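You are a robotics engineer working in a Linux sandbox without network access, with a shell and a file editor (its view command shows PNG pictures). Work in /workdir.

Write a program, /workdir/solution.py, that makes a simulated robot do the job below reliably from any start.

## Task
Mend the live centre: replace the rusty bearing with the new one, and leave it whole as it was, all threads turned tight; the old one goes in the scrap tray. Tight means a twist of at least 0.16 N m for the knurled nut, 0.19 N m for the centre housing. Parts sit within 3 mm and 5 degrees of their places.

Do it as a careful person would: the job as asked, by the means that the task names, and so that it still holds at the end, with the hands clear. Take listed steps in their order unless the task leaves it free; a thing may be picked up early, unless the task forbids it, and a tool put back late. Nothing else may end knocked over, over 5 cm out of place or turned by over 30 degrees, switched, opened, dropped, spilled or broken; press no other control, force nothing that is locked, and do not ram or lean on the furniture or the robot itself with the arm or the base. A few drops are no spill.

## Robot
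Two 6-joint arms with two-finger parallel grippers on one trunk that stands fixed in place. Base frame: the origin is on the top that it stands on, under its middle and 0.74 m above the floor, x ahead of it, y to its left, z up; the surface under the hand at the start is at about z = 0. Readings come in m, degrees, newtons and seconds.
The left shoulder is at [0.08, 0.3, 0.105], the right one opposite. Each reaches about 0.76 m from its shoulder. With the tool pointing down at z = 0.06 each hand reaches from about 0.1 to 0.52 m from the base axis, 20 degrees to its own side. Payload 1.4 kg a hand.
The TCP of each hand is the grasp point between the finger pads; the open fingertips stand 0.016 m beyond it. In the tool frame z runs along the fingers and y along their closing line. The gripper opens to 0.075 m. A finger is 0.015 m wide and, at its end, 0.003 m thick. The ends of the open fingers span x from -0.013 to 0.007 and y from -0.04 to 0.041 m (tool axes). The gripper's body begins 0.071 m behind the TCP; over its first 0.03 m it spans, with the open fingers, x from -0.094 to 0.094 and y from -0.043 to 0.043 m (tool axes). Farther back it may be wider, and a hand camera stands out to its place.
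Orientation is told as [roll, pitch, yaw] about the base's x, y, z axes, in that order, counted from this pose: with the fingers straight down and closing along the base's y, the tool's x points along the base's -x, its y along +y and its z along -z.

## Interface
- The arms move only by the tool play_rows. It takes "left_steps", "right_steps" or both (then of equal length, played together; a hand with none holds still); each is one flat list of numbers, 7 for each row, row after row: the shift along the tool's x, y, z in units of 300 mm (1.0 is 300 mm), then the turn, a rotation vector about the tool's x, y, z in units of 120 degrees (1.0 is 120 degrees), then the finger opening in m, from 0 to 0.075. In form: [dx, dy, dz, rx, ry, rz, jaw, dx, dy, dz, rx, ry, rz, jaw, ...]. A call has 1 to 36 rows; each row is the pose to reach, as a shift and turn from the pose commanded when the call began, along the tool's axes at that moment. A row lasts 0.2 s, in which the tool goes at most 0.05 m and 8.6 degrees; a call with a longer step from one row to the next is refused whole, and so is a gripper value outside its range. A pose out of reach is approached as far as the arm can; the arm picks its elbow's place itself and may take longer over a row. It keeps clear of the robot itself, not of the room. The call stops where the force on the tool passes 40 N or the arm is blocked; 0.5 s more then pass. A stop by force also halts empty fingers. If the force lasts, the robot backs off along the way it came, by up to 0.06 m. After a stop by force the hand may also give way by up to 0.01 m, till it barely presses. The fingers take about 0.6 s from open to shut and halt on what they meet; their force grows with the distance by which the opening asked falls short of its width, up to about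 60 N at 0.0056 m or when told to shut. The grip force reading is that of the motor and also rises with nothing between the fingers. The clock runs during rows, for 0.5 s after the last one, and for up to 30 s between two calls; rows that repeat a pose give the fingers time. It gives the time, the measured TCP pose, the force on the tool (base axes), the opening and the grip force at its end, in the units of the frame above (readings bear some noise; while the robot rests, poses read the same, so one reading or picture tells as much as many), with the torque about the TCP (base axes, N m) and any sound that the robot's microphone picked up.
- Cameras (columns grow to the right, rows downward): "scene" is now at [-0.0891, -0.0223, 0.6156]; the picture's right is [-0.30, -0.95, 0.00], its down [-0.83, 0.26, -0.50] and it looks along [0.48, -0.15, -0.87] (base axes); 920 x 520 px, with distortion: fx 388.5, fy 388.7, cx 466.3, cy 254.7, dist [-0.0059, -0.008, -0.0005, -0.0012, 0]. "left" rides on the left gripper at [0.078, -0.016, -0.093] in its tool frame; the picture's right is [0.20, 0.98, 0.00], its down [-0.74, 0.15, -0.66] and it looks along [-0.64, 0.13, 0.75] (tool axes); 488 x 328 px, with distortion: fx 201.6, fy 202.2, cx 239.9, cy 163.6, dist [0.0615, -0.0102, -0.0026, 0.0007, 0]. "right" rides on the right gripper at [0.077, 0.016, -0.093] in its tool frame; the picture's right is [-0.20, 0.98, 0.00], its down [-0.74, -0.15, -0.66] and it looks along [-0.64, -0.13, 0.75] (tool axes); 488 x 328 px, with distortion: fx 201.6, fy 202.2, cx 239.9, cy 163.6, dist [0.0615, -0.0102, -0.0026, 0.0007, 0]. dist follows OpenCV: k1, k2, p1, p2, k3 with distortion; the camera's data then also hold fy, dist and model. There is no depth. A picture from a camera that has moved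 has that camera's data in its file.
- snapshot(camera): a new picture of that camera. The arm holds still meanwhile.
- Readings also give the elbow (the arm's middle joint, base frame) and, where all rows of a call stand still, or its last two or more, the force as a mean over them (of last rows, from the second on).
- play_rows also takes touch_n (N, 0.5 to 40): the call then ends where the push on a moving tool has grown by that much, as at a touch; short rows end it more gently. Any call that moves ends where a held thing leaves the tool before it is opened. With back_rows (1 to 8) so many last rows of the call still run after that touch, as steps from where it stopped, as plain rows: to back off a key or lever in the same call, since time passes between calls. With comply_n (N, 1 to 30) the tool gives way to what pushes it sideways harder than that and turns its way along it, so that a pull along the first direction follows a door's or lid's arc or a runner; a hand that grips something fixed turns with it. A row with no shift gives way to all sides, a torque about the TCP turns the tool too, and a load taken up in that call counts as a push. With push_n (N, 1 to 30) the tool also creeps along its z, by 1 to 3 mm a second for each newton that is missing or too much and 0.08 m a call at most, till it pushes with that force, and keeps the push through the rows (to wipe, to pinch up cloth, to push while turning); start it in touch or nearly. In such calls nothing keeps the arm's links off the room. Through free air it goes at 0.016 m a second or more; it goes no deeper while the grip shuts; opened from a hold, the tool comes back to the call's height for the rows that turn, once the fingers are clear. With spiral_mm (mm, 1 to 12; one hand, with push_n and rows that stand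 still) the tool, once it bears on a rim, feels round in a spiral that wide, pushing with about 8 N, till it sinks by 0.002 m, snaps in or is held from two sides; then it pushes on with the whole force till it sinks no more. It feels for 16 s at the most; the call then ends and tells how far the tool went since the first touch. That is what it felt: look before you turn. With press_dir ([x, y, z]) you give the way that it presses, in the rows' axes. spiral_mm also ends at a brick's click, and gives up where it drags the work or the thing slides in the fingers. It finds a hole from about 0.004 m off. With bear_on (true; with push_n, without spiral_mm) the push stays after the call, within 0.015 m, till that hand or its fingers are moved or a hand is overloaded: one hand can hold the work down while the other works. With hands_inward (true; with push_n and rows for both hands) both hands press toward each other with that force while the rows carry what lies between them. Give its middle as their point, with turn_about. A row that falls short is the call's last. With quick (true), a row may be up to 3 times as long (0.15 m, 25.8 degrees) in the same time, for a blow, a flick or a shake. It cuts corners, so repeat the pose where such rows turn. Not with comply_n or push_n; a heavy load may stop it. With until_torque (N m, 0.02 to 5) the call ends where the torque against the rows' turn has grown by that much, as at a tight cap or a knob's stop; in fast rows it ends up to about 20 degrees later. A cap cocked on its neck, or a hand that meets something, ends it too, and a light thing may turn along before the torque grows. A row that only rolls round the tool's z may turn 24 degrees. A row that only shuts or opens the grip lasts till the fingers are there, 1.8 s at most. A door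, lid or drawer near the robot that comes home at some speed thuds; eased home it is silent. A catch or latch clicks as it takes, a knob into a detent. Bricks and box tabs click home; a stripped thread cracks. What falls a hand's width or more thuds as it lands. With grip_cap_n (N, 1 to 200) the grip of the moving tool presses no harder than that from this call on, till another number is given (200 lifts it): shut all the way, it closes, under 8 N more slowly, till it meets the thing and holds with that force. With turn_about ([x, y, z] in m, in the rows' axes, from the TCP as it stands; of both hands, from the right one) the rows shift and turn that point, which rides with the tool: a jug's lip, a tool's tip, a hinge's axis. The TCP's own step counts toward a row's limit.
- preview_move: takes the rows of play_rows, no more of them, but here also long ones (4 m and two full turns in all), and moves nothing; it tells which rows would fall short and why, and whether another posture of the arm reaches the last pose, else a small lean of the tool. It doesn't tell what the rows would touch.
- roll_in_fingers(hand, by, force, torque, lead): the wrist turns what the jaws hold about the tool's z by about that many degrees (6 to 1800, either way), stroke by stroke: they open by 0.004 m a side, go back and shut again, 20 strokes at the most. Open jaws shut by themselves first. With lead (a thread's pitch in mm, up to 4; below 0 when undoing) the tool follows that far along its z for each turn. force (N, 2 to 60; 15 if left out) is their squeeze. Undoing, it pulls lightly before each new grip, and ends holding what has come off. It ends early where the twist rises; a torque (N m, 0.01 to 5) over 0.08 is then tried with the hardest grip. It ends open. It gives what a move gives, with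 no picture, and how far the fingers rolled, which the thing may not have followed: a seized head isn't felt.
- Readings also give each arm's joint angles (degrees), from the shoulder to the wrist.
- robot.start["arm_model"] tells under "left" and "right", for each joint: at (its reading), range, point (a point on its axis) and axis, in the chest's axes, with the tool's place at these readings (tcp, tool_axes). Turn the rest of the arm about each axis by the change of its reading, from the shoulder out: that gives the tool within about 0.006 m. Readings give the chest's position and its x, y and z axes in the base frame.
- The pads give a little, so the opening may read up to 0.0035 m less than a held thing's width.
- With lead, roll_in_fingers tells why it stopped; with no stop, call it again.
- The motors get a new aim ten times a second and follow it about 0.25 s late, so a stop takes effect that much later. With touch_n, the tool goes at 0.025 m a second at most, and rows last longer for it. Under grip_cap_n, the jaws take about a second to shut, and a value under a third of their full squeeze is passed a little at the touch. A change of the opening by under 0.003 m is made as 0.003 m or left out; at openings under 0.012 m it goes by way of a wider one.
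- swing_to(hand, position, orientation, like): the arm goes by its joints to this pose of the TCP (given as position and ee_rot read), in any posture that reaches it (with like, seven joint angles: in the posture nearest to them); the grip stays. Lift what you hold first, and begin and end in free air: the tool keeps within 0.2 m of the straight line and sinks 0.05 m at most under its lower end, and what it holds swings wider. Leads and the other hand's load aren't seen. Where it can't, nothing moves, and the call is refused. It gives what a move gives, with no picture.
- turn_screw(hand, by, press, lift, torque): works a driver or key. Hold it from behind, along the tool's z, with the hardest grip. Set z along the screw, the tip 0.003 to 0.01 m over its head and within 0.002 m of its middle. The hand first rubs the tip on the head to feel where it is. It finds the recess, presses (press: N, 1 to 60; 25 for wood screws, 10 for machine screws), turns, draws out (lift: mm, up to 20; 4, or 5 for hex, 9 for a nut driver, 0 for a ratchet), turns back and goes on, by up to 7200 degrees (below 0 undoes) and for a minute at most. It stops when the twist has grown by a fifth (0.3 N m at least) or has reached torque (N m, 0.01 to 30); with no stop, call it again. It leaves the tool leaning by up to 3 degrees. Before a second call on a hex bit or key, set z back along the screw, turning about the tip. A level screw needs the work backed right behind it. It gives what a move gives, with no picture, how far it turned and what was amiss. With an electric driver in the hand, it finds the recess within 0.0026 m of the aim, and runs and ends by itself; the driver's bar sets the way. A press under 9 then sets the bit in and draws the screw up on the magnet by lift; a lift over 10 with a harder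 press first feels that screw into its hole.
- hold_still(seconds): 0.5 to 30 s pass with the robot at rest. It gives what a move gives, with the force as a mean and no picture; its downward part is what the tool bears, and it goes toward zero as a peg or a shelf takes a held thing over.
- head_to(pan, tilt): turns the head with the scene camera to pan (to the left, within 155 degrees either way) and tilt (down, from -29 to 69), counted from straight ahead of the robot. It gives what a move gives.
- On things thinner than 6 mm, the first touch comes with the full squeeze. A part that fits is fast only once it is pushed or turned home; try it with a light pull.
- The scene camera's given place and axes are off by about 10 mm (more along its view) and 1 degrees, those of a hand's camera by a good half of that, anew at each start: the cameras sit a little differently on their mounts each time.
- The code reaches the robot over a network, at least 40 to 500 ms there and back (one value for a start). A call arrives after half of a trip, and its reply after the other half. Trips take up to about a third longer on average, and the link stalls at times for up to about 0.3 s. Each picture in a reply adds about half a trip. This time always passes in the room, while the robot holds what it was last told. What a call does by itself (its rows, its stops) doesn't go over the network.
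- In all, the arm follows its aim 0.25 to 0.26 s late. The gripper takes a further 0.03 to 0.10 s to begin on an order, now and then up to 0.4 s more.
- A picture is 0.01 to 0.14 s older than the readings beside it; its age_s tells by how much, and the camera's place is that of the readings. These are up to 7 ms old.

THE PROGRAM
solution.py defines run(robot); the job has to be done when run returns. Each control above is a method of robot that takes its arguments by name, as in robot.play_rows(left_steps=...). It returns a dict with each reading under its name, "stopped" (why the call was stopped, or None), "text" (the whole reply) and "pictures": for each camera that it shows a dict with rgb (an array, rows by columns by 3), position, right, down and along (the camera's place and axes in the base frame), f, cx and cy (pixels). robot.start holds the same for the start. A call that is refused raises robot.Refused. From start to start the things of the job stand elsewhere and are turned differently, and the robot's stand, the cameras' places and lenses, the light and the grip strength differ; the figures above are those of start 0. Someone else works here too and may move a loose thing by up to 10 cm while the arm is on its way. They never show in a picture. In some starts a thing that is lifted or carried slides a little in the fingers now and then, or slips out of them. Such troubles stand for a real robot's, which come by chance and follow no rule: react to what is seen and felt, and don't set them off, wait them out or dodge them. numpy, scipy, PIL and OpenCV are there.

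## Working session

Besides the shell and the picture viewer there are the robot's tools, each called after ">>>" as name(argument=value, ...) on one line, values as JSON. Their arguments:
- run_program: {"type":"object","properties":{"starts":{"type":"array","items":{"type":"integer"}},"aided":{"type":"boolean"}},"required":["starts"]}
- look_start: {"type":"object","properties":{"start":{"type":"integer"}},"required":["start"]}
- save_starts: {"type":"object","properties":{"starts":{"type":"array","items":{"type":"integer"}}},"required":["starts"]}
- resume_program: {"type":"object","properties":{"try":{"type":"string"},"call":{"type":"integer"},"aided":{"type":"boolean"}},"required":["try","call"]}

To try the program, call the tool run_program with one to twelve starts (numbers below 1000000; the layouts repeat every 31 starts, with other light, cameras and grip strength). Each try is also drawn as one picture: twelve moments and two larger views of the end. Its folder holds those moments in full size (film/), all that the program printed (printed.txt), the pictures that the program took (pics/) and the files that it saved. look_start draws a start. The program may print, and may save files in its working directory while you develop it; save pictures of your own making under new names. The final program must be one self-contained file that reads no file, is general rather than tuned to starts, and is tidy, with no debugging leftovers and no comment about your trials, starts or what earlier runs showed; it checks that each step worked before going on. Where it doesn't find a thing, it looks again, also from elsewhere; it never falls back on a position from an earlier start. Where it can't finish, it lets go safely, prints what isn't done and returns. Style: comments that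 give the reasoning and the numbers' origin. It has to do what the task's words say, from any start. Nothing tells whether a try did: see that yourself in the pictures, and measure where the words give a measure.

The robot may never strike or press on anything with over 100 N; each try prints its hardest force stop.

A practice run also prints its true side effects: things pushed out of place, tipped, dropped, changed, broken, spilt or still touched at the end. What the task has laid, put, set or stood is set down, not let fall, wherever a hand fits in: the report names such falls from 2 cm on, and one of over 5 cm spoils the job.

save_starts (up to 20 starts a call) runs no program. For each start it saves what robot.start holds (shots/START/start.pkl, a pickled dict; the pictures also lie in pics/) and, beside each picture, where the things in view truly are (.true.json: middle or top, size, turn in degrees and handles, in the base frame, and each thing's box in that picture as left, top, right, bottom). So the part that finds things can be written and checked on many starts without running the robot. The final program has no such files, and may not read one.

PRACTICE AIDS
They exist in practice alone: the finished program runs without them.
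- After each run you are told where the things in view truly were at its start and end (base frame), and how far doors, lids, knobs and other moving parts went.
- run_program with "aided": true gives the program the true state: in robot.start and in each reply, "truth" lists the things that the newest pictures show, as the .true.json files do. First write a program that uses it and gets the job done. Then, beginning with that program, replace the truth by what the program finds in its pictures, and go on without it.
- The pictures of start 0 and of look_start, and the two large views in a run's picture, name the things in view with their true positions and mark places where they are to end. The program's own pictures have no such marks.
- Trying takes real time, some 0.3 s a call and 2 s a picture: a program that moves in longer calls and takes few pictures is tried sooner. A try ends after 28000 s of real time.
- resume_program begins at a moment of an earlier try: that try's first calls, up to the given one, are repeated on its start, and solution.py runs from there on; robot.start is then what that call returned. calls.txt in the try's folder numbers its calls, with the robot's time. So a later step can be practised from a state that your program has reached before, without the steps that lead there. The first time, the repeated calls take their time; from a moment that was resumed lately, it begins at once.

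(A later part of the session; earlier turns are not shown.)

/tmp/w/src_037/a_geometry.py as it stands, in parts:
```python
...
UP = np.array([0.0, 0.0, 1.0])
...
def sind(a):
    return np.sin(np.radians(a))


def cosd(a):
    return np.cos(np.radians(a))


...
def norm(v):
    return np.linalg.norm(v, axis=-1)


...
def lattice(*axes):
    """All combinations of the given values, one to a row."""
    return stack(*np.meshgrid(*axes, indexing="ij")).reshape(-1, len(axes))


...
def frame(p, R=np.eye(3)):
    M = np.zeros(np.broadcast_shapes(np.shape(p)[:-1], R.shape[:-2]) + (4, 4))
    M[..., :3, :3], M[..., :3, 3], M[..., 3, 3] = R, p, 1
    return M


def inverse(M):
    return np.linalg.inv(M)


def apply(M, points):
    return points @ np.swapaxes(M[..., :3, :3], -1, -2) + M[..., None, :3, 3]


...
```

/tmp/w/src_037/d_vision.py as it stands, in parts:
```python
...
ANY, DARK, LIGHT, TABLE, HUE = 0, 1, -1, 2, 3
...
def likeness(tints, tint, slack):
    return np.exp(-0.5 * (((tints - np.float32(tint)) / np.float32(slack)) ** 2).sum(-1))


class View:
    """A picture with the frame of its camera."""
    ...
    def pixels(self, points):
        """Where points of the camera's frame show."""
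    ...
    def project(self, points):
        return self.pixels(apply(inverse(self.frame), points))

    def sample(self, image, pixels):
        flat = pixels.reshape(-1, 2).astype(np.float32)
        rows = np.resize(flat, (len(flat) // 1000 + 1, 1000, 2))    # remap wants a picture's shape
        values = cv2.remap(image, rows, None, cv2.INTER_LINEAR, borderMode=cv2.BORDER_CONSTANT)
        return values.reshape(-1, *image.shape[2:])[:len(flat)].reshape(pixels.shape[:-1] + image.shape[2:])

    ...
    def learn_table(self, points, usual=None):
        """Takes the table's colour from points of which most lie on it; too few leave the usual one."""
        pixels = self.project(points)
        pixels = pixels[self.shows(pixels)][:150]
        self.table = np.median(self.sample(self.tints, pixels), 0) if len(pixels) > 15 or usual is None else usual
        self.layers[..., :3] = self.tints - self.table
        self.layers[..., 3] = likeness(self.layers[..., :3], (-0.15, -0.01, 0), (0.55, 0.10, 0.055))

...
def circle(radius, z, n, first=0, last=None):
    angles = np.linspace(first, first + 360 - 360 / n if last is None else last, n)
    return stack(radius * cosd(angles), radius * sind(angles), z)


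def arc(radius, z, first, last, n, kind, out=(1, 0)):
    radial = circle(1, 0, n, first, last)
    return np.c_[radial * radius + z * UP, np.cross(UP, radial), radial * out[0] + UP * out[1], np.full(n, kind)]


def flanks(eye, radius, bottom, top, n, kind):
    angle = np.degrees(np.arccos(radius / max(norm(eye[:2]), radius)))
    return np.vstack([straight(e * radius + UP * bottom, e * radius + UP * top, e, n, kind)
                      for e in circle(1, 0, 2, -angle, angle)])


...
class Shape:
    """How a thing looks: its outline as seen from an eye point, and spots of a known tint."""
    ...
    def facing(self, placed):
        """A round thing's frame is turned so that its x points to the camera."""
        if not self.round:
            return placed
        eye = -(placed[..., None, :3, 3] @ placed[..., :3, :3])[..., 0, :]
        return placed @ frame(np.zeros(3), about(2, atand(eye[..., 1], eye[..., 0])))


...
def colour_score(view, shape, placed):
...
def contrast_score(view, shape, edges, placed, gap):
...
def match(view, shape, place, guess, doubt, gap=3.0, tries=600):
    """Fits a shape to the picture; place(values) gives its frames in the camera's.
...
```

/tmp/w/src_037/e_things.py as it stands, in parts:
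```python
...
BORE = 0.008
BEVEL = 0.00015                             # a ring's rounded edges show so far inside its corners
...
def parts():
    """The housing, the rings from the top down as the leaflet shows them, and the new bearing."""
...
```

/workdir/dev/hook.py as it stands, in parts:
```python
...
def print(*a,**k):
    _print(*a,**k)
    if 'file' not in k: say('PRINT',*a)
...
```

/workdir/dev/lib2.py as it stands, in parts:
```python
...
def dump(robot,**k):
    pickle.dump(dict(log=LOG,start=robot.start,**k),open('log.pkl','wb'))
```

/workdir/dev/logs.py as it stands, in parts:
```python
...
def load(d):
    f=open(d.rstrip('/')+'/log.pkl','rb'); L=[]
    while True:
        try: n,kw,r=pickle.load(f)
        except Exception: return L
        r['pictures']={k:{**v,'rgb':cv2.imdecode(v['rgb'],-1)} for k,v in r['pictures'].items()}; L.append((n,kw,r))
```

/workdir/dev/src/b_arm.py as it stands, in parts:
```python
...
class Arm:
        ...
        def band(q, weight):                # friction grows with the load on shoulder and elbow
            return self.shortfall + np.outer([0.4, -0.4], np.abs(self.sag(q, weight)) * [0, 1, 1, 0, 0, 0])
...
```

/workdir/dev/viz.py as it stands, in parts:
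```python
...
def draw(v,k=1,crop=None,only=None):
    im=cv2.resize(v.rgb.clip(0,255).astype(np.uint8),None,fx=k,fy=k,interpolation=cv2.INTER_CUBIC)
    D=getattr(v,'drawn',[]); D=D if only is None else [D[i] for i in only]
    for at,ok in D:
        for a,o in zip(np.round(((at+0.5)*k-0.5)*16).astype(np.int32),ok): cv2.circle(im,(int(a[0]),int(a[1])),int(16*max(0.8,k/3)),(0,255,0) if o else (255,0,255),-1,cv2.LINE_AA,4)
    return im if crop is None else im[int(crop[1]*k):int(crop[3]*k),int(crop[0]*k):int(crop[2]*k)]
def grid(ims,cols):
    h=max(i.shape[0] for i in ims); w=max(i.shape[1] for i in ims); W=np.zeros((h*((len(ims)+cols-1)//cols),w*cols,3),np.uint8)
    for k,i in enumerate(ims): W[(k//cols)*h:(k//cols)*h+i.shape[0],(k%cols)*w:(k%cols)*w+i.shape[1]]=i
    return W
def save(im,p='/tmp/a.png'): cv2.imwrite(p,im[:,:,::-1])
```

```bash
cd /workdir; cat dev/logs.py dev/viz.py dev/replay.py dev/build.py; cat dev/dry.py | head -120; python3 - <<'E'
import pickle,glob,numpy as np
np.set_printoptions(precision=3,suppress=True)
for d in sorted(glob.glob('runs/040_*')):
    try: D=pickle.load(open(d+'/odd.pkl','rb'))
    except Exception as e: print(d,e); continue
    for x in D:
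        t=x['truth']
        if x['cam']=='head': print(d[9:],x['name'],x['kind'],x['n'],t and (t['centre'],t.get('tilt'),t.get('yaw'),t.get('size')), sum(y['name']==x['name'] and y['cam']=='hand' for y in D))
E
```

```text
import pickle,cv2,glob
def load(d):
    f=open(d.rstrip('/')+'/log.pkl','rb'); L=[]
    while True:
        try: n,kw,r=pickle.load(f)
        except Exception: return L
        r['pictures']={k:{**v,'rgb':cv2.imdecode(v['rgb'],-1)} for k,v in r['pictures'].items()}; L.append((n,kw,r))
import cv2, numpy as np
def draw(v,k=1,crop=None,only=None):
    im=cv2.resize(v.rgb.clip(0,255).astype(np.uint8),None,fx=k,fy=k,interpolation=cv2.INTER_CUBIC)
    D=getattr(v,'drawn',[]); D=D if only is None else [D[i] for i in only]
    for at,ok in D:
        for a,o in zip(np.round(((at+0.5)*k-0.5)*16).astype(np.int32),ok): cv2.circle(im,(int(a[0]),int(a[1])),int(16*max(0.8,k/3)),(0,255,0) if o else (255,0,255),-1,cv2.LINE_AA,4)
    return im if crop is None else im[int(crop[1]*k):int(crop[3]*k),int(crop[0]*k):int(crop[2]*k)]
def grid(ims,cols):
    h=max(i.shape[0] for i in ims); w=max(i.shape[1] for i in ims); W=np.zeros((h*((len(ims)+cols-1)//cols),w*cols,3),np.uint8)
    for k,i in enumerate(ims): W[(k//cols)*h:(k//cols)*h+i.shape[0],(k%cols)*w:(k%cols)*w+i.shape[1]]=i
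    return W
def save(im,p='/tmp/a.png'): cv2.imwrite(p,im[:,:,::-1])
"""Replays a run's own solution.py against its log.  replay(dir, patch) : patch(ns) may wrap things."""
import sys,os,pickle,cv2,numpy as np,tempfile
class Refused(Exception): pass
class Done(BaseException): pass
def entries(d):
    f=open(d.rstrip('/')+'/log.pkl','rb')
    while True:
        try: n,kw,r=pickle.load(f)
        except Exception: return
        r['pictures']={k:{**v,'rgb':cv2.imdecode(v['rgb'],-1)} for k,v in r['pictures'].items()}; yield n,kw,r
class Fake:
    Refused=Refused
    def __init__(s,d,ns): s.it=entries(d); s.start=next(s.it)[2]; s.ns=ns; s.n=0; s.last=s.start; ns['_LAST']['truth']=s.start.get('truth')
    def __getattr__(s,name):
        def call(**kw):
            try: n,k,r=next(s.it)
            except StopIteration: raise Done()
            assert n==name,(n,name,s.n)
            for key in k:
                if key.endswith('_steps'): assert len(k[key])==len(kw[key]) and np.allclose(k[key],kw[key],atol=1e-5),('diverged',s.n)
            if 'refused' in r: raise Refused(r['refused'])
            s.n+=1; s.last=r; s.ns['_LAST']['n']=s.n
            if r.get('truth'): s.ns['_LAST']['truth']=r['truth']
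            return r
        return call
def replay(d,patch=None,quiet=True):
    import types
    mod=types.ModuleType('sol'); sys.modules['sol']=mod; ns=mod.__dict__
    exec(compile(open(d+'/solution.py').read(),d+'/solution.py','exec'),ns)
    if quiet: ns['say']=lambda *a:None; ns['print']=lambda *a,**k:None
    ns['keep_view']=lambda *a:None
    fake=Fake(d,ns); ns['FAKE']=fake
    if patch: patch(ns)
    try: ns['_run'](fake)
    except Done: pass
    return ns
"""build.py final | dev [extra.py]: joins dev/src/*.py into solution.py"""
import sys,glob,re
mode=sys.argv[1]; out=''
for f in sorted(glob.glob('/workdir/dev/src/[a-z]_*.py')):
    s=open(f).read(); s=re.sub(r'^from [a-z]_\w+ import \*\n','',s,flags=re.M)
    if mode=='final': s=re.sub(r'^.*#DEV\n','',s,flags=re.M)
    out+=s
if mode!='final':
    for f in sys.argv[2:]: out+='\n\n'+open(f).read()
    out+='\n\n'+open('/workdir/dev/hook.py').read()
open('/workdir/solution.py','w').write(out); compile(out,'solution.py','exec'); print(len(out.splitlines()),'lines')
"""Kinematic dry run of the whole job: python3 dev/dry.py [-v] starts..."""
import sys,glob,pickle,json,time,builtins,traceback; sys.path[:0]=['/workdir/dev','/workdir/dev/src']
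from logs import load
V='-v' in sys.argv; 
builtins.say=(lambda *a:print(*a)) if V else (lambda *a:None); builtins.keep_view=lambda *a:None; builtins.tint_of=lambda *a:''; builtins.check_held=lambda a:None
import g_job,b_arm
from g_job import *
np.set_printoptions(precision=3,suppress=True,linewidth=200)
class Robot:
    class Refused(Exception): pass
    def __init__(s,k):
        d=sorted(glob.glob(f'/workdir/runs/017_start{k}')+glob.glob(f'/workdir/runs/019_start{k}')+glob.glob(f'/workdir/runs/020_start{k}')+glob.glob(f'/workdir/runs/02[3-9]_start{k}'))
        for x in d[::-1]:
            L=load(x); P=[l[2] for l in L if l[0]=='snapshot' and 'scene' in l[2]['pictures']]
            if P: break
        s.start=L[0][2]; s.pic=P[0]; s.k=k
    def head_to(s,**k): pass
    def snapshot(s,**k): return s.pic
class FV:
    layers=np.ones((2,2,4))
    def project(s,p): return p
    def sample(s,im,p): return np.ones(len(p))
J=[None]; S={}
def follow(arm,q,jaw=None,rest=0,load=None,**o):
    job=J[0]; poses=arm.placed(q,arm.error)[:,:3,3]; n=len(q)
    arm.stopped=''
    if 'until_torque' in o and J[0].now.turned<0: arm.stopped='torque'; return False
    dense=np.vstack([np.linspace(a,b,5)[1:] for a,b in zip([arm.q,*q],q)])
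    near=[p for p in job.parts if p.spot is not None and norm(poses[:,:2]-p.spot[:2]).min()<0.01]
    w=near+(['shaft'] if norm(poses[:,:2]-job.fixture[:2]).max()<0.04 else [])+(['tray'] if job.tray is not None and norm(poses[:,:2]-job.tray[:2]).max()<0.03 else [])
    bl=job.blocks(arm,w); c,r=body(arm,dense); D=distances(c,bl)-r[:,None]; k=np.unravel_index(D.argmin(),D.shape)
    sc=self_clearance(arm,dense).min(); lim=np.minimum(dense-arm.chain.limits[0],arm.chain.limits[1]-dense).min(0)
    who=[f.name for f in traceback.extract_stack() if f.filename.endswith(('g_job.py','f_bench.py'))][2:] or ['stow']
    S['rows']+=n+rest+4; S['calls']+=1
    if D.min()<0.006 or sc<0.001 or lim.min()<1.5: S['warn'].append(f"{S['step']} {'/'.join(who)} room {D.min()*1000:.0f} (start {D[0].min()*1000:.0f}) ball {k[1]} block {k[2]} self {sc*1000:.0f} lim j{lim.argmin()+1} {lim.min():.1f}")
    if job.housing.spot is not None and job.housing not in w: S['hous']=min(S['hous'],(distances(c,job.housing.blocks(job.housing.spot))-r[:,None]).min())
    arm.q=q[-1]; arm.aim=arm.q; arm.way=np.zeros(6); arm.miss=np.zeros(6)
    if jaw is not None: arm.jaw=float(np.ravel(jaw)[-1])
    if load is not None: arm.load=load
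    return True
Arm.steer=follow; Arm.has=lambda s,p,slid=0:s.jaw==0
def touch(s,pose,beyond=0): s.line(pose,step=0.008,rest=1); return 0.0
Arm.touch_down=touch
class Dry(Job):
    def look(s,arm): S['looks']+=1; return FV()
    def sight_fixture(s,arm): arm.calibrated=True; return s.look(arm)
    def sight_held(s,*a): return True
    def sight_taken(s,*a): pass
    def sight_mounted(s,part,view,*a): return np.zeros(3)
    def watch(s): pass
    def gauge(s,arm): pass
    def is_bare(s,*a): return True
    def sight_loose(s,arm,part): s.look(arm); return True
    def spy_tray(s,view): return True if isinstance(view,FV) else Job.spy_tray(s,view)
    def map_table(s):
        Job.map_table(s)
        if s.robot.k==0: s.tray=np.array([0.15,-0.49,0,92])
    def start_thread(s,*a): return True
    def stroke(s,part,first,last,*a,**k):
        s.now=part; t=part.turned; r=Job.stroke(s,part,first,last,*a,**k)
        if r: part.turned=0
        return r
    def swing(s,part):
        r=Job.swing(s,part); S['swing'][part.name[:3]]=tuple(map(int,r)); return r
    def carry(s,part,put):
        S['step']=f'{part.name}:{put.__name__}'; return Job.carry(s,part,put)
    def recover(s): raise RuntimeError('recover')
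    def set_down(s,arm,part,spot,*a):
        S['spots'].append((part.name[:3],arm.side[0],*(spot[:2]*1000).round().astype(int).tolist())); Job.set_down(s,arm,part,spot,*a)
if __name__=='__main__':
  for k in [int(a) for a in sys.argv[1:] if a!='-v'] or range(31):
    S.update(rows=0,calls=0,looks=0,warn=[],step='',swing={},hous=9,spots=[]); t=time.time()
    job=J[0]=Dry(Robot(k)); g_job.print=(lambda *a: print('   ',*a) if 'is tight' not in a[0] else None)
    try: job.mend(); res='ok'
    except Exception as e: res=f"FAIL {S['step']} {e} "+' '.join(f'{f.name}:{f.lineno}' for f in traceback.extract_tb((e.__context__ or e).__traceback__))
    print(k,job.arm and job.arm.side,res,f"t~{S['rows']*0.2:.0f} calls {S['calls']} looks {S['looks']} cpu {time.time()-t:.0f} swing {S['swing']} hous {S['hous']*1000:.0f} {[x for x in S['spots'] if x[0] in('cen','new','rus')]}")
    if V: print(S['spots'])
    for w in S['warn'][:(99 if V else 4)]: print('      ',w)
start1 centre housing lie 58 ([0.263, 0.512, 0.024], 90, 84.0, [0.047, 0.047, 0.156]) 2
start1 knurled nut plate 104 ([0.221, 0.122, 0.013], 34, -57.0, [0.03, 0.03, 0.012]) 2
start1 green seal ring 121 ([0.204, 0.284, 0.011], 34, -47.0, [0.028, 0.028, 0.008]) 2
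start1 red bearing edge 153 ([0.339, 0.045, 0.005], 0, -24.0, [0.032, 0.032, 0.009]) 2
start1 distance ring edge 184 ([0.025, 0.144, 0.004], 0, -107.0, [0.024, 0.024, 0.008]) 2
start1 thrust race tray 201 ([0.242, -0.273, 0.006], 180, 154.0, [0.032, 0.032, 0.012]) 0
start1 brass spacer plate 214 ([0.233, 0.225, 0.017], 0, -8.0, [0.026, 0.026, 0.014]) 2
start1 rusty bearing edge 247 ([0.42, 0.515, 0.006], 0, -24.0, [0.035, 0.035, 0.011]) 2
start1 new bearing edge 279 ([0.188, 0.022, 0.006], 0, 24.0, [0.035, 0.035, 0.011]) 2
start10 centre housing lie 73 ([0.356, -0.49, 0.078], 0, 86.0, [0.047, 0.047, 0.156]) 2
start10 knurled nut plate 140 ([0.138, -0.215, 0.016], 0, -174.0, [0.03, 0.03, 0.012]) 2
start10 green seal tray 158 ([0.197, -0.444, 0.029], 0, -180.0, [0.028, 0.028, 0.008]) 2
start10 red bearing edge 192 ([-0.055, -0.071, 0.005], 0, -71.0, [0.032, 0.032, 0.009]) 2
start10 distance ring edge 224 ([0.188, -0.666, 0.004], 0, 114.0, [0.024, 0.024, 0.008]) 2
start10 rusty bearing plate 294 ([0.172, -0.11, 0.016], 0, -97.0, [0.035, 0.035, 0.011]) 2
start10 new bearing edge 328 ([0.259, -0.629, 0.006], 0, -100.0, [0.035, 0.035, 0.011]) 2
start12 centre housing lie 61 ([0.415, -0.493, 0.024], 90, 95.0, [0.047, 0.047, 0.156]) 2
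start12 knurled nut tray 107 ([0.22, -0.472, 0.01], 180, 35.0, [0.03, 0.03, 0.012]) 2
start12 green seal plate 124 ([0.176, -0.119, 0.024], 67, -5.0, [0.028, 0.028, 0.008]) 2
start12 red bearing edge 156 ([0.181, -0.664, 0.005], 0, 175.0, [0.032, 0.032, 0.009]) 2
start12 distance ring edge 187 ([0.252, -0.304, 0.004], 0, -86.0, [0.024, 0.024, 0.008]) 2
start12 thrust race edge 218 ([0.265, 0.023, 0.006], 0, -11.0, [0.032, 0.032, 0.012]) 2
start12 brass spacer plate 236 ([0.172, -0.265, 0.007], 180, -166.0, [0.026, 0.026, 0.014]) 2
start12 rusty bearing edge 269 ([0.208, 0.018, 0.006], 0, -77.0, [0.035, 0.035, 0.011]) 2
start12 new bearing ring 287 ([0.188, 0.007, 0.013], 30, -69.0, [0.035, 0.035, 0.011]) 2
start13 centre housing lie 52 ([0.219, 0.11, 0.024], 90, 175.0, [0.047, 0.047, 0.156]) 2
start13 knurled nut edge 113 ([0.244, -0.401, 0.006], 0, -24.0, [0.03, 0.03, 0.012]) 2
start13 red bearing ring 152 ([0.228, -0.417, 0.012], 31, -149.0, [0.032, 0.032, 0.009]) 2
start13 distance ring tray 171 ([0.137, -0.467, 0.004], 0, -175.0, [0.024, 0.024, 0.008]) 2
start13 thrust race edge 204 ([0.256, -0.056, 0.006], 0, -83.0, [0.032, 0.032, 0.012]) 2
start13 brass spacer edge 237 ([0.25, -0.345, 0.013], 90, -58.0, [0.026, 0.026, 0.014]) 2
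start13 rusty bearing plate 255 ([0.202, -0.267, 0.016], 0, -166.0, [0.035, 0.035, 0.011]) 2
start13 new bearing plate 274 ([0.177, -0.165, 0.026], 52, 115.0, [0.035, 0.035, 0.011]) 2
start16 centre housing lie 48 ([0.385, -0.312, 0.078], 0, 49.0, [0.047, 0.047, 0.156]) 2
start16 knurled nut edge 110 ([0.138, 0.059, 0.006], 0, -9.0, [0.03, 0.03, 0.012]) 2
start16 green seal edge 141 ([0.1, 0.023, 0.004], 0, -78.0, [0.028, 0.028, 0.008]) 2
start16 red bearing edge 172 ([0.044, 0.117, 0.005], 0, -114.0, [0.032, 0.032, 0.009]) 2
start16 distance ring tray 189 ([0.233, -0.419, 0.008], 0, 173.0, [0.024, 0.024, 0.008]) 2
start16 brass spacer plate 232 ([0.139, -0.133, 0.012], 27, -144.0, [0.026, 0.026, 0.014]) 2
start16 rusty bearing ring 253 ([0.239, -0.409, 0.026], 33, 160.0, [0.035, 0.035, 0.011]) 2
start16 new bearing plate 273 ([0.193, -0.136, 0.011], 20, 106.0, [0.035, 0.035, 0.011]) 2
start2 centre housing lie 51 ([0.41, -0.572, 0.024], 90, 46.0, [0.047, 0.047, 0.156]) 2
start2 knurled nut ring 97 ([0.209, 0.082, 0.013], 36, -48.0, [0.03, 0.03, 0.012]) 2
start2 green seal edge 131 ([0.237, 0.006, 0.004], 0, -51.0, [0.028, 0.028, 0.008]) 2
start2 red bearing edge 164 ([0.136, -0.636, 0.005], 0, 156.0, [0.032, 0.032, 0.009]) 2
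start2 distance ring edge 195 ([0.205, -0.614, 0.004], 0, 158.0, [0.024, 0.024, 0.008]) 2
start2 thrust race plate 213 ([0.129, -0.125, 0.011], 19, 25.0, [0.032, 0.032, 0.012]) 2
start2 brass spacer edge 267 ([0.217, -0.306, 0.013], 90, -147.0, [0.026, 0.026, 0.014]) 2
start2 rusty bearing plate 288 ([0.129, -0.082, 0.011], 18, 21.0, [0.035, 0.035, 0.011]) 2
start2 new bearing tray 308 ([0.194, -0.409, 0.01], 0, -142.0, [0.035, 0.035, 0.011]) 2
start5 centre housing lie 61 ([0.412, -0.518, 0.024], 90, 83.0, [0.047, 0.047, 0.156]) 2
start5 knurled nut edge 122 ([0.299, -0.111, 0.006], 0, -107.0, [0.03, 0.03, 0.012]) 2
start5 red bearing plate 174 ([0.14, -0.141, 0.011], 24, -5.0, [0.032, 0.032, 0.009]) 2
start5 distance ring plate 191 ([0.252, -0.23, 0.004], 180, -23.0, [0.024, 0.024, 0.008]) 2
start5 thrust race tray 208 ([0.163, -0.535, 0.02], 60, -153.0, [0.032, 0.032, 0.012]) 2
start5 brass spacer edge 239 ([0.125, -0.673, 0.013], 90, -110.0, [0.026, 0.026, 0.014]) 2
start5 rusty bearing edge 272 ([0.277, 0.016, 0.006], 0, -90.0, [0.035, 0.035, 0.011]) 2
start5 new bearing ring 290 ([0.125, -0.146, 0.01], 17, 40.0, [0.035, 0.035, 0.011]) 2
start7 centre housing lie 49 ([0.341, -0.46, 0.024], 90, 64.0, [0.047, 0.047, 0.156]) 2
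start7 knurled nut ring 95 ([0.165, -0.195, 0.014], 41, -108.0, [0.03, 0.03, 0.012]) 2
start7 green seal plate 112 ([0.231, -0.221, 0.015], 21, -97.0, [0.028, 0.028, 0.008]) 2
start7 red bearing tray 129 ([0.468, -0.403, 0.009], 0, -100.0, [0.032, 0.032, 0.009]) 2
start7 distance ring plate 147 ([0.153, -0.142, 0.014], 0, 34.0, [0.024, 0.024, 0.008]) 2
start7 thrust race edge 179 ([0.441, -0.21, 0.006], 0, -39.0, [0.032, 0.032, 0.012]) 2
start7 brass spacer edge 211 ([0.182, -0.021, 0.013], 90, -16.0, [0.026, 0.026, 0.014]) 2
start7 rusty bearing edge 248 ([0.282, -0.052, 0.006], 0, 38.0, [0.035, 0.035, 0.011]) 2
start7 new bearing edge 280 ([0.368, -0.107, 0.006], 0, 19.0, [0.035, 0.035, 0.011]) 2
```

```bash
mkdir -p /tmp/w; cd /workdir; cat > /tmp/w/oddset.py <<'E'
import sys,glob,pickle,builtins,numpy as np,cv2
sys.path[:0]=['/workdir/dev','/workdir/dev/src']
from logs import load
out=[]
for d in sorted(glob.glob('/workdir/runs/040_*')):
    D=pickle.load(open(d+'/odd.pkl','rb')); L=[l for l in load(d) if 'refused' not in l[2]]
    for x in D:
        r=L[x['n']][2]; assert L[x['n']][0]=='snapshot'
        cam=L[x['n']][1]['camera']; x['pic']=r['pictures'][cam]; x['run']=d[-7:].split('_')[-1]; x['camera']=cam; out.append(x)
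pickle.dump(out,open('/tmp/w/oddset.pkl','wb')); print(len(out))
E
python3 /tmp/w/oddset.py; cat > /tmp/w/oddm.py <<'E'
import sys,pickle,builtins,numpy as np,cv2
sys.path[:0]=['/workdir/dev','/workdir/dev/src']
builtins.say=lambda *a:None
from e_things import *; import viz
D=pickle.load(open('/tmp/w/oddset.pkl','rb')); ims=[]
for i,x in enumerate(D):
    t=x['truth']
    if x['cam']!='hand' or 'hous' in x['name'] or not t or (t['tilt']==0 and t['centre'][2]<0.008): continue
    v=View(x['pic']); v.frame=x['frame']; p=v.project(np.array([t['centre']]))[0]
    im=cv2.getRectSubPix(x['pic']['rgb'],(84,84),tuple(map(float,p))); im=cv2.resize(im,None,fx=2,fy=2,interpolation=cv2.INTER_CUBIC)
    cv2.putText(im,f"{i} {x['name'][:5]} {t['tilt']}",(2,12),0,0.45,(255,255,0),1); ims.append(im)
print(len(ims)); viz.save(viz.grid(ims,10),'/tmp/a.png')
E
python3 /tmp/w/oddm.py
```

```text
199
64
```

View /tmp/a.png

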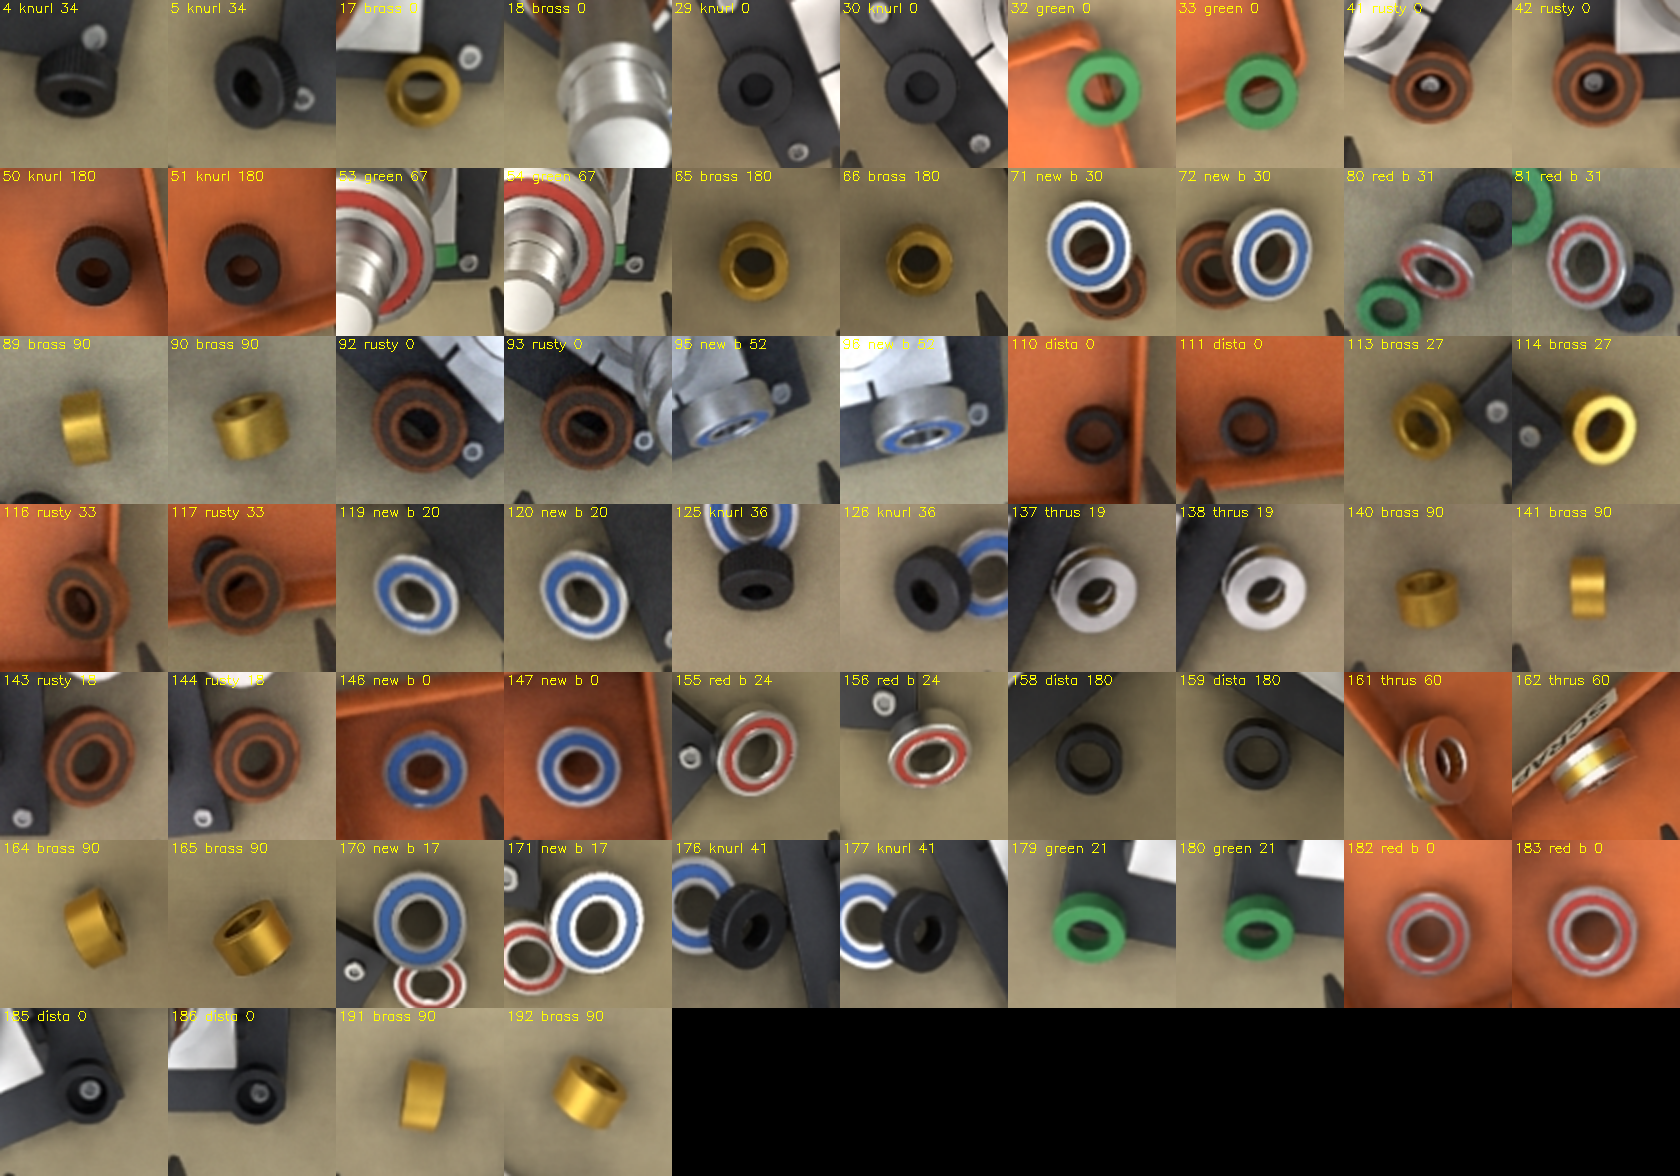

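```bash
cd /workdir; cat /tmp/w/slips.py; python3 /tmp/w/slips.py 2>&1 | tail -70
```

```text
import glob,re
for f in sorted(glob.glob('/workdir/runs/02[4-9]_*/out.txt')+glob.glob('/workdir/runs/03[0-2]_*/out.txt')):
    L=open(f).read().split('\n'); step=''
    fx=next((l for l in L if ' T centre housing' in l),''); fx=re.search(r'\[.*?\]',fx)[0] if fx else ''
    for i,l in enumerate(L):
        if l.startswith('==='): step=l[4:]
        if 'left the tool' in l and l.startswith('    #'):
            key={'knurled':'nut','green':'seal','red':'red','distance':'distance','thrust':'thrust','brass':'brass','rusty':'rusty','new':'new','centre':'housing'}[step.split()[0]]
            T=[(j-i,x.strip()[2:]) for j,x in enumerate(L[i:i+60],i) if x.startswith('        T ') and key in x.split('[')[0]]
            T=[t for t in T if t[0]<=T[0][0]+8][-1:] if T else T
            print(f.split('/')[-2],'fix',fx[:-8],step,re.search(r'p=(\[.*?\])',l)[1],T)
024_start12 fix [0.19, -0.16 centre housing: park [194.2, -169.3, 154.1] [(19, 'centre housing [0.19, -0.16, 0.126] tilt 0 z [0.048, 0.204]')]
024_start14 fix [0.19, 0.09 centre housing: park [188.6, 79.6, 155.7] [(22, 'centre housing [0.19, 0.09, 0.128] tilt 0 z [0.05, 0.206]')]
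024_start17 fix [0.14, -0.16 centre housing: park [139.0, -150.1, 158.8] [(26, 'centre housing [0.14, -0.16, 0.128] tilt 0 z [0.05, 0.206]')]
026_start1 fix [0.19, 0.19 red bearing: park [186.3, 183.4, 158.0] [(1, 'red bearing [0.19, 0.19, 0.102] tilt 0 z [0.097, 0.106]')]
026_start14 fix [0.19, 0.09 distance ring: park [189.4, 79.1, 107.2] [(8, 'black distance ring [0.25, 0.226, 0.032] tilt 1 z [0.027, 0.036]')]
026_start15 fix [0.14, -0.11 rusty bearing: scrap [134.8, -109.3, 139.1] [(1, 'rusty bearing [0.14, -0.11, 0.058] tilt 0 z [0.052, 0.063]')]
026_start25 fix [0.19, -0.11 knurled nut: mount [175.2, -126.5, 138.1] []
026_start25 fix [0.19, -0.11 knurled nut: mount [168.7, -121.0, 138.8] []
026_start25 fix [0.19, -0.11 knurled nut: mount [167.2, -118.4, 139.5] []
026_start25 fix [0.19, -0.11 knurled nut: mount [167.6, -118.0, 140.3] []
026_start25 fix [0.19, -0.11 knurled nut: mount [168.4, -119.4, 139.9] []
026_start25 fix [0.19, -0.11 knurled nut: mount [166.3, -100.0, 143.2] []
026_start25 fix [0.19, -0.11 knurled nut: mount [167.6, -118.5, 140.1] []
026_start25 fix [0.19, -0.11 knurled nut: mount [168.1, -119.9, 139.5] []
026_start25 fix [0.19, -0.11 knurled nut: mount [176.5, -127.1, 137.5] []
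026_start9 fix [0.19, -0.06 knurled nut: mount [204.8, -40.2, 133.7] []
026_start9 fix [0.19, -0.06 knurled nut: mount [167.1, -55.1, 141.7] []
026_start9 fix [0.19, -0.06 knurled nut: mount [169.1, -65.8, 139.2] []
026_start9 fix [0.19, -0.06 knurled nut: mount [184.5, -73.3, 140.6] []
026_start9 fix [0.19, -0.06 knurled nut: mount [170.2, -42.7, 142.9] []
026_start9 fix [0.19, -0.06 knurled nut: mount [169.6, -43.3, 142.6] []
026_start9 fix [0.19, -0.06 knurled nut: mount [168.7, -44.1, 142.6] []
029_start22 fix [0.19, 0.19 knurled nut: mount [201.8, 75.6, 78.7] [(1, 'knurled nut [0.204, 0.083, 0.006] tilt 0 z [0.0, 0.012]')]
029_start22 fix [0.19, 0.19 knurled nut: mount [201.8, 79.7, 47.9] [(25, 'knurled nut [0.187, 0.193, 0.145] tilt 3 z [0.138, 0.152]')]
029_start9 fix [0.19, -0.06 knurled nut: park [193.2, -31.4, 140.1] []
030_start62 fix [0.14, -0.16 red bearing: mount [188.8, -103.7, 180.8] [(1, 'red bearing [0.215, 0.007, 0.005] tilt 0 z [0.0, 0.009]')]
030_start65 fix [0.19, 0.09 rusty bearing: scrap [199.3, -245.0, 126.7] [(1, 'rusty bearing [0.172, -0.296, 0.022] tilt 118 z [-0.003, 0.046]')]
030_start68 fix [0.212, -0.156 centre housing: park [189.9, -1.3, 222.4] [(51, 'centre housing [0.216, -0.159, 0.129] tilt 4 z [0.049, 0.209]')]
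030_start70 fix [0.19, 0.09 centre housing: mount [256.9, 375.3, 262.1] [(5, 'centre housing [0.244, 0.418, 0.078] tilt 0 z [0.0, 0.156]')]
030_start77 fix [0.14, -0.11 brass spacer: park [135.0, -112.8, 153.4] [(1, 'brass sleeve [0.14, -0.11, 0.07] tilt 0 z [0.063, 0.077]')]
030_start77 fix [0.14, -0.11 thrust race: mount [158.1, -17.8, 177.8] [(1, 'thrust race [0.285, 0.072, 0.006] tilt 180 z [0.0, 0.012]')]
030_start77 fix [0.14, -0.11 red bearing: mount [251.8, -79.3, 47.7] [(1, 'red bearing [0.26, -0.072, 0.005] tilt 0 z [0.0, 0.009]')]
030_start77 fix [0.14, -0.11 centre housing: mount [331.5, -532.5, 196.9] [(1, 'centre housing [0.319, -0.526, 0.078] tilt 0 z [0.0, 0.156]')]
031_start46 fix [0.14, -0.11 brass spacer: park [134.3, -109.6, 80.3] [(5, 'brass sleeve [0.14, -0.11, 0.112] tilt 0 z [0.104, 0.119]')]
031_start72 fix [0.14, -0.16 new bearing: mount [372.3, -384.2, 76.5] [(1, 'new bearing [0.371, -0.429, 0.006] tilt 0 z [0.0, 0.011]')]
032_start101 fix [0.19, 0.09 knurled nut: park [195.1, -35.1, 39.6] [(8, 'knurled nut [0.2, -0.027, 0.006] tilt 0 z [0.0, 0.012]')]
032_start101 fix [0.19, 0.09 brass spacer: park [270.8, 285.9, 30.1] [(8, 'brass sleeve [0.249, 0.271, 0.007] tilt 0 z [0.0, 0.014]')]
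032_start101 fix [0.19, 0.09 new bearing: mount [195.4, 100.2, 167.4] [(1, 'new bearing [0.22, 0.31, 0.006] tilt 0 z [0.0, 0.011]')]
032_start102 fix [0.19, -0.06 distance ring: park [187.4, -53.8, 107.8] [(13, 'black distance ring [0.312, -0.314, 0.062] tilt 0 z [0.058, 0.066]')]
032_start68 fix [0.212, -0.156 rusty bearing: scrap [210.7, -152.7, 140.6] [(1, 'rusty bearing [0.212, -0.156, 0.058] tilt 0 z [0.052, 0.063]')]
032_start72 fix [0.14, -0.16 knurled nut: park [144.6, -73.2, 149.5] [(1, 'knurled nut [-0.001, -0.056, 0.015] tilt 90 z [-0.004, 0.033]')]
```

```bash
cd /workdir; cp -r dev/src /tmp/w/src_040; cat > /tmp/w/tum.py <<'E'
import sys,pickle,builtins,time,numpy as np,cv2
sys.path[:0]=['/workdir/dev','/workdir/dev/src']
builtins.say=lambda *a:None
from e_things import *; import viz
np.set_printoptions(precision=2,suppress=True,linewidth=200)
D=pickle.load(open('/tmp/w/oddset.pkl','rb')); P={p.name:p for p in parts()}
def view_of(x):
    v=View(x['pic']); v.frame=x['frame']; v.open=x['open'].astype(np.float32); v.learn_table(np.zeros((0,3))+9,x['table']) if 0 else None
    v.table=x['table']; v.layers[...,:3]=v.tints-v.table; v.layers[...,3]=likeness(v.layers[...,:3],(-0.15,-0.01,0),(0.55,0.10,0.055)); return v
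def tumbled_shape(s):
    r,h=s.radius-BEVEL,s.height/2
    bore=0.0053 if s.turns else 0.0077
    face=[arc(s.band[1],h,0,330,12,HUE),arc(s.band[0],h,0,315,8,HUE,(-1,0))] if s.band and not s.drop else [arc(bore,h,0,330,12,ANY),arc(r,h,-70,70,5,ANY)]
    def outline(eye): return np.vstack([arc(r,-h,-80,80,14,ANY),arc(r,h,100,260,14,ANY),flanks(eye,r,-h,h,3,ANY),*face])
    spots=circle(np.mean(s.band),h,12) if s.band else circle((r+BORE)/2,0,12)
    return Shape(outline,spots,s.tint,(0.95,0.3,0.15),round=True)
def lying(part,v):
    lean=np.degrees(norm(v[...,3:5]))
    R=Rotation.from_rotvec((v[...,[3,4,4]]*[1,1,0]).reshape(-1,3)).as_matrix().reshape(v.shape[:-1]+(3,3))
    return frame(v[...,:3]+UP*(part.radius*np.abs(sind(lean))+part.height/2*np.abs(cosd(lean)))[...,None],R)
def tumbled(view,part):
    def place(v):
        M=inverse(view.frame)@lying(part,v)
        M[...,:3,1:3]*=-np.sign((M[...,:3,2]*M[...,:3,3]).sum(-1))[...,None,None]
        return M
    return place
LEANS=np.vstack([np.zeros((1,3))]+[circle(np.radians(t),0,n) for t,n in ((18,6),(36,10),(54,14),(72,18))]+[circle(np.pi/2,0,12,0,165)])[:,:2]
def rummage(view,part,places,gap,keep=4,NP=250):
    shape,place=tumbled_shape(part),tumbled(view,part)
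    like=likeness(view.layers[...,:3],shape.tint,shape.slack)*view.open
    centres=apply(inverse(view.frame),places+0.008*UP)
    inner,outer=(view.sample(like,view.pixels(centres[:,None]+circle(k*part.radius,0,12))).mean(-1) for k in (0.75,1.7))
    top=centres[np.argsort(outer*0.6-inner)[:NP]]
    # along the same rays
    rays=apply(view.frame,top)-view.frame[:3,3]
    hyp=np.concatenate([np.zeros((len(LEANS),3)),LEANS],1); hyp[:,2]=0.002; z=lying(part,hyp)[:,2,3]
    xy=view.frame[:2,3]+rays[:,None,:2]*((z-view.frame[2,3])/rays[:,2:])[...,None]
    H=np.broadcast_to(hyp,(len(top),*hyp.shape)).copy(); H[...,:2]=xy; H=H.reshape(-1,5)
    placed=shape.facing(place(H))
    score=contrast_score(view,shape,shape.outline(np.array([0.1,0,0.1])),placed,gap)+colour_score(view,shape,placed)
    ms=[]
    for _ in range(keep):
        best=H[score.argmax()]; ms.append(match(view,shape,place,best,[0.003,0.003,0.005,0.2,0.2],gap,tries=500))
        score[(norm(H[:,:2]-best[:2])<0.012)&(norm(H[:,3:]-best[3:])<0.6)]=-9
    k=int(np.argmax([2*m.outline+m.contrast+m.colour for m in ms])); view.best=len(view.drawn)-keep+k
    return ms[k]
if __name__=='__main__':
  ims=[]
  for i,x in enumerate(D):
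    t=x['truth']
    if x['cam']!='hand' or 'hous' in x['name'] or not t or (t['tilt']==0 and t['centre'][2]<0.008): continue
    v=view_of(x); part=P[x['name']]; c=np.array(t['centre']); t0=time.time()
    places=lattice(*[np.arange(-0.04,0.04,0.002)]*2,[0])+[*c[:2],0]
    for o in x['others'].values(): places=places[norm(places[:,:2]-o[:2])>0.012]
    m=rummage(v,part,places,2.5); M=lying(part,m.values); tl=np.degrees(np.arccos(abs(M[2,2])))
    print(i,x['name'][:6],str(m)[:26],'err',(M[:3,3]-c)*1000,'tilt',round(tl),t['tilt'],f'{time.time()-t0:.1f}s')
    p=v.project(c[None])[0]; im=viz.draw(v,2,only=[v.best]); im=cv2.getRectSubPix(im,(168,168),tuple(map(float,p*2)))
    cv2.putText(im,f"{i} {m.merit:.2f} {tl:.0f}/{t['tilt']}",(2,12),0,0.45,(255,255,0),1); ims.append(im)
  viz.save(viz.grid(ims,10),'/tmp/a.png')
E
python3 /tmp/w/tum.py
```

```text
4 knurle [0.78: o0.78 c0.90 t0.76]  err [-2.58  0.13  0.64] tilt 33 34 0.4s
5 knurle [0.75: o0.75 c0.97 t0.96]  err [ 0.46  1.39 -1.72] tilt 38 34 0.3s
17 brass  [0.90: o0.90 c1.00 t0.87]  err [ 5.    1.03 -4.09] tilt 24 0 0.3s
18 brass  [0.02: o0.51 c0.75 t0.01]  err [-35.97 -40.25  -5.41] tilt 89 0 0.3s
29 knurle [0.73: o0.73 c0.70 t0.97]  err [23.53 17.48 -1.63] tilt 88 0 0.3s
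30 knurle [0.71: o0.71 c0.73 t0.99]  err [ 1.62 -3.9  -6.47] tilt 30 0 0.3s
32 green  [0.76: o0.76 c0.99 t0.99]  err [ 2.78 -8.55 -8.69] tilt 28 0 0.3s
33 green  [0.82: o0.82 c0.99 t0.99]  err [ 8.77 -1.36 -8.65] tilt 32 0 0.3s
41 rusty  [0.65: o0.65 c0.97 t0.85]  err [ 3.96  5.69 -9.68] tilt 6 0 0.3s
42 rusty  [0.80: o0.80 c0.98 t0.90]  err [-0.03  0.66 -2.59] tilt 6 0 0.3s
50 knurle [0.76: o0.76 c0.99 t0.95]  err [ 2.57 -7.41 -0.16] tilt 7 180 0.3s
51 knurle [0.82: o0.82 c1.00 t0.89]  err [ 3.69 -4.87  1.09] tilt 6 180 0.3s
53 green  [0.62: o0.86 c0.89 t0.31]  err [-11.23  -5.02  -6.93] tilt 86 67 0.3s
54 green  [0.11: o0.73 c0.82 t0.05]  err [-11.52  -4.99  -3.78] tilt 84 67 0.3s
65 brass  [0.96: o0.96 c0.98 t0.83]  err [ 1.9 -2.6  1. ] tilt 2 180 0.3s
66 brass  [0.94: o0.94 c0.99 t0.87]  err [ 1.23 -2.81  1.97] tilt 3 180 0.3s
71 new be [0.93: o0.93 c1.00 t0.65]  err [-0.72 -0.72 -0.9 ] tilt 32 30 0.3s
72 new be [0.94: o0.94 c0.95 t0.67]  err [-3.17  1.21 -0.71] tilt 29 30 0.3s
80 red be [0.87: o0.87 c0.81 t0.82]  err [ 3.99 -5.3   0.08] tilt 32 31 0.3s
81 red be [0.91: o0.91 c0.86 t0.87]  err [ 3.91 -2.79  0.35] tilt 32 31 0.3s
89 brass  [0.94: o0.94 c0.98 t0.85]  err [ 2.64 -3.19 -0.29] tilt 89 90 0.3s
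90 brass  [0.80: o0.80 c0.97 t0.90]  err [ 2.36  0.31 -1.22] tilt 90 90 0.3s
92 rusty  [0.75: o0.75 c0.98 t0.88]  err [ 2.69 -4.21 -4.35] tilt 24 0 0.3s
93 rusty  [0.90: o0.90 c1.00 t0.88]  err [ 0.74 -0.27  2.4 ] tilt 2 0 0.3s
95 new be [0.81: o0.81 c0.67 t0.57]  err [ 9.88 -4.66 -2.83] tilt 53 52 0.3s
96 new be [0.93: o0.93 c0.77 t0.73]  err [ 1.68  2.1  -3.51] tilt 52 52 0.3s
110 distan [0.94: o0.94 c1.00 t0.58]  err [ 0.99 -7.1  -0.42] tilt 7 0 0.3s
111 distan [0.94: o0.94 c1.00 t0.70]  err [ 2.66 -5.    0.21] tilt 6 0 0.3s
113 brass  [0.92: o0.92 c0.99 t0.57]  err [ 1.4  -1.69 -2.99] tilt 24 27 0.3s
114 brass  [0.80: o0.80 c1.00 t0.54]  err [-2.87  1.53 -1.45] tilt 24 27 0.3s
116 rusty  [0.45: o0.45 c0.72 t0.82]  err [ -2.11 -17.33 -16.93] tilt 49 33 0.3s
117 rusty  [0.84: o0.84 c0.89 t0.94]  err [ 1.58 -3.67  1.67] tilt 34 33 0.3s
119 new be [0.67: o0.67 c0.83 t0.71]  err [ 1.48 -1.71 -2.06] tilt 20 20 0.3s
120 new be [0.85: o0.85 c0.86 t0.66]  err [ 2.04 -1.37 -1.71] tilt 19 20 0.3s
125 knurle [0.71: o0.71 c0.98 t0.73]  err [-3.49 -0.56 -0.33] tilt 34 36 0.3s
126 knurle [0.73: o0.73 c0.99 t0.95]  err [-3.5   0.4   0.46] tilt 32 36 0.3s
137 thrust [0.84: o0.84 c0.94 t0.94]  err [-1.42  1.91 -2.65] tilt 16 19 0.3s
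138 thrust [0.84: o0.84 c0.96 t0.92]  err [-1.5   0.09 -1.18] tilt 17 19 0.3s
140 brass  [0.86: o0.86 c0.98 t0.85]  err [ 2.42 -4.86 -1.06] tilt 86 90 0.3s
141 brass  [0.98: o0.98 c1.00 t0.81]  err [ 3.56 -2.27 -2.53] tilt 87 90 0.3s
143 rusty  [0.96: o0.96 c0.99 t0.86]  err [-1.44  1.05 -0.06] tilt 15 18 0.3s
144 rusty  [0.94: o0.94 c0.99 t0.91]  err [-1.31  0.71 -0.53] tilt 15 18 0.3s
146 new be [0.76: o0.76 c0.98 t0.62]  err [ 1.93 -9.43 -2.32] tilt 26 0 0.3s
147 new be [0.74: o0.74 c1.00 t0.68]  err [ 7.38 -6.19 -5.25] tilt 23 0 0.3s
155 red be [0.89: o0.89 c0.78 t0.84]  err [ 0.16 -0.63 -2.56] tilt 23 24 0.3s
156 red be [0.83: o0.83 c0.73 t0.85]  err [-1.52 -0.56 -3.1 ] tilt 26 24 0.3s
158 distan [0.88: o0.88 c0.89 t0.95]  err [ 0.3  -0.95  1.85] tilt 3 180 0.3s
159 distan [0.90: o0.90 c0.90 t0.99]  err [-0.59 -1.11  1.96] tilt 5 180 0.3s
161 thrust [0.59: o0.59 c0.70 t0.38]  err [-14.53 -12.08  -8.45] tilt 82 60 0.4s
162 thrust [0.63: o0.82 c0.95 t0.32]  err [ 1.49 -4.29 -3.59] tilt 71 60 0.3s
164 brass  [0.82: o0.82 c0.96 t0.86]  err [ 1.04 -5.61 -1.97] tilt 88 90 0.3s
165 brass  [0.90: o0.90 c0.99 t0.87]  err [ 3.85 -5.27 -2.24] tilt 89 90 0.3s
170 new be [0.94: o0.94 c0.99 t0.48]  err [ 0.56 -0.07 -0.27] tilt 32 17 0.3s
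171 new be [0.91: o0.91 c0.97 t0.77]  err [-2.   -0.24 -0.53] tilt 20 17 0.3s
176 knurle [0.61: o0.61 c0.89 t0.94]  err [-1.84 -2.44  0.94] tilt 37 41 0.3s
177 knurle [0.84: o0.84 c0.89 t0.92]  err [-0.45 -2.84  0.25] tilt 46 41 0.3s
179 green  [0.96: o0.96 c0.99 t0.95]  err [ 1.97 -2.52 -1.88] tilt 19 21 0.3s
180 green  [0.96: o0.96 c0.99 t0.92]  err [ 2.36 -2.56 -2.45] tilt 19 21 0.3s
182 red be [0.89: o0.89 c0.97 t0.87]  err [ 3.63 -5.54 -3.71] tilt 18 0 0.3s
183 red be [0.83: o0.83 c1.00 t0.78]  err [ 4.3   0.21 -1.89] tilt 20 0 0.3s
185 distan [0.73: o0.73 c0.77 t0.97]  err [-3.37  3.48 -6.84] tilt 23 0 0.3s
186 distan [0.82: o0.82 c0.79 t0.96]  err [-6.7   3.32 -8.77] tilt 28 0 0.3s
191 brass  [0.88: o0.88 c1.00 t0.86]  err [ 3.26  0.98 -2.65] tilt 88 90 0.3s
192 brass  [0.88: o0.88 c1.00 t0.93]  err [-1.24  1.39 -2.81] tilt 89 90 0.3s
```

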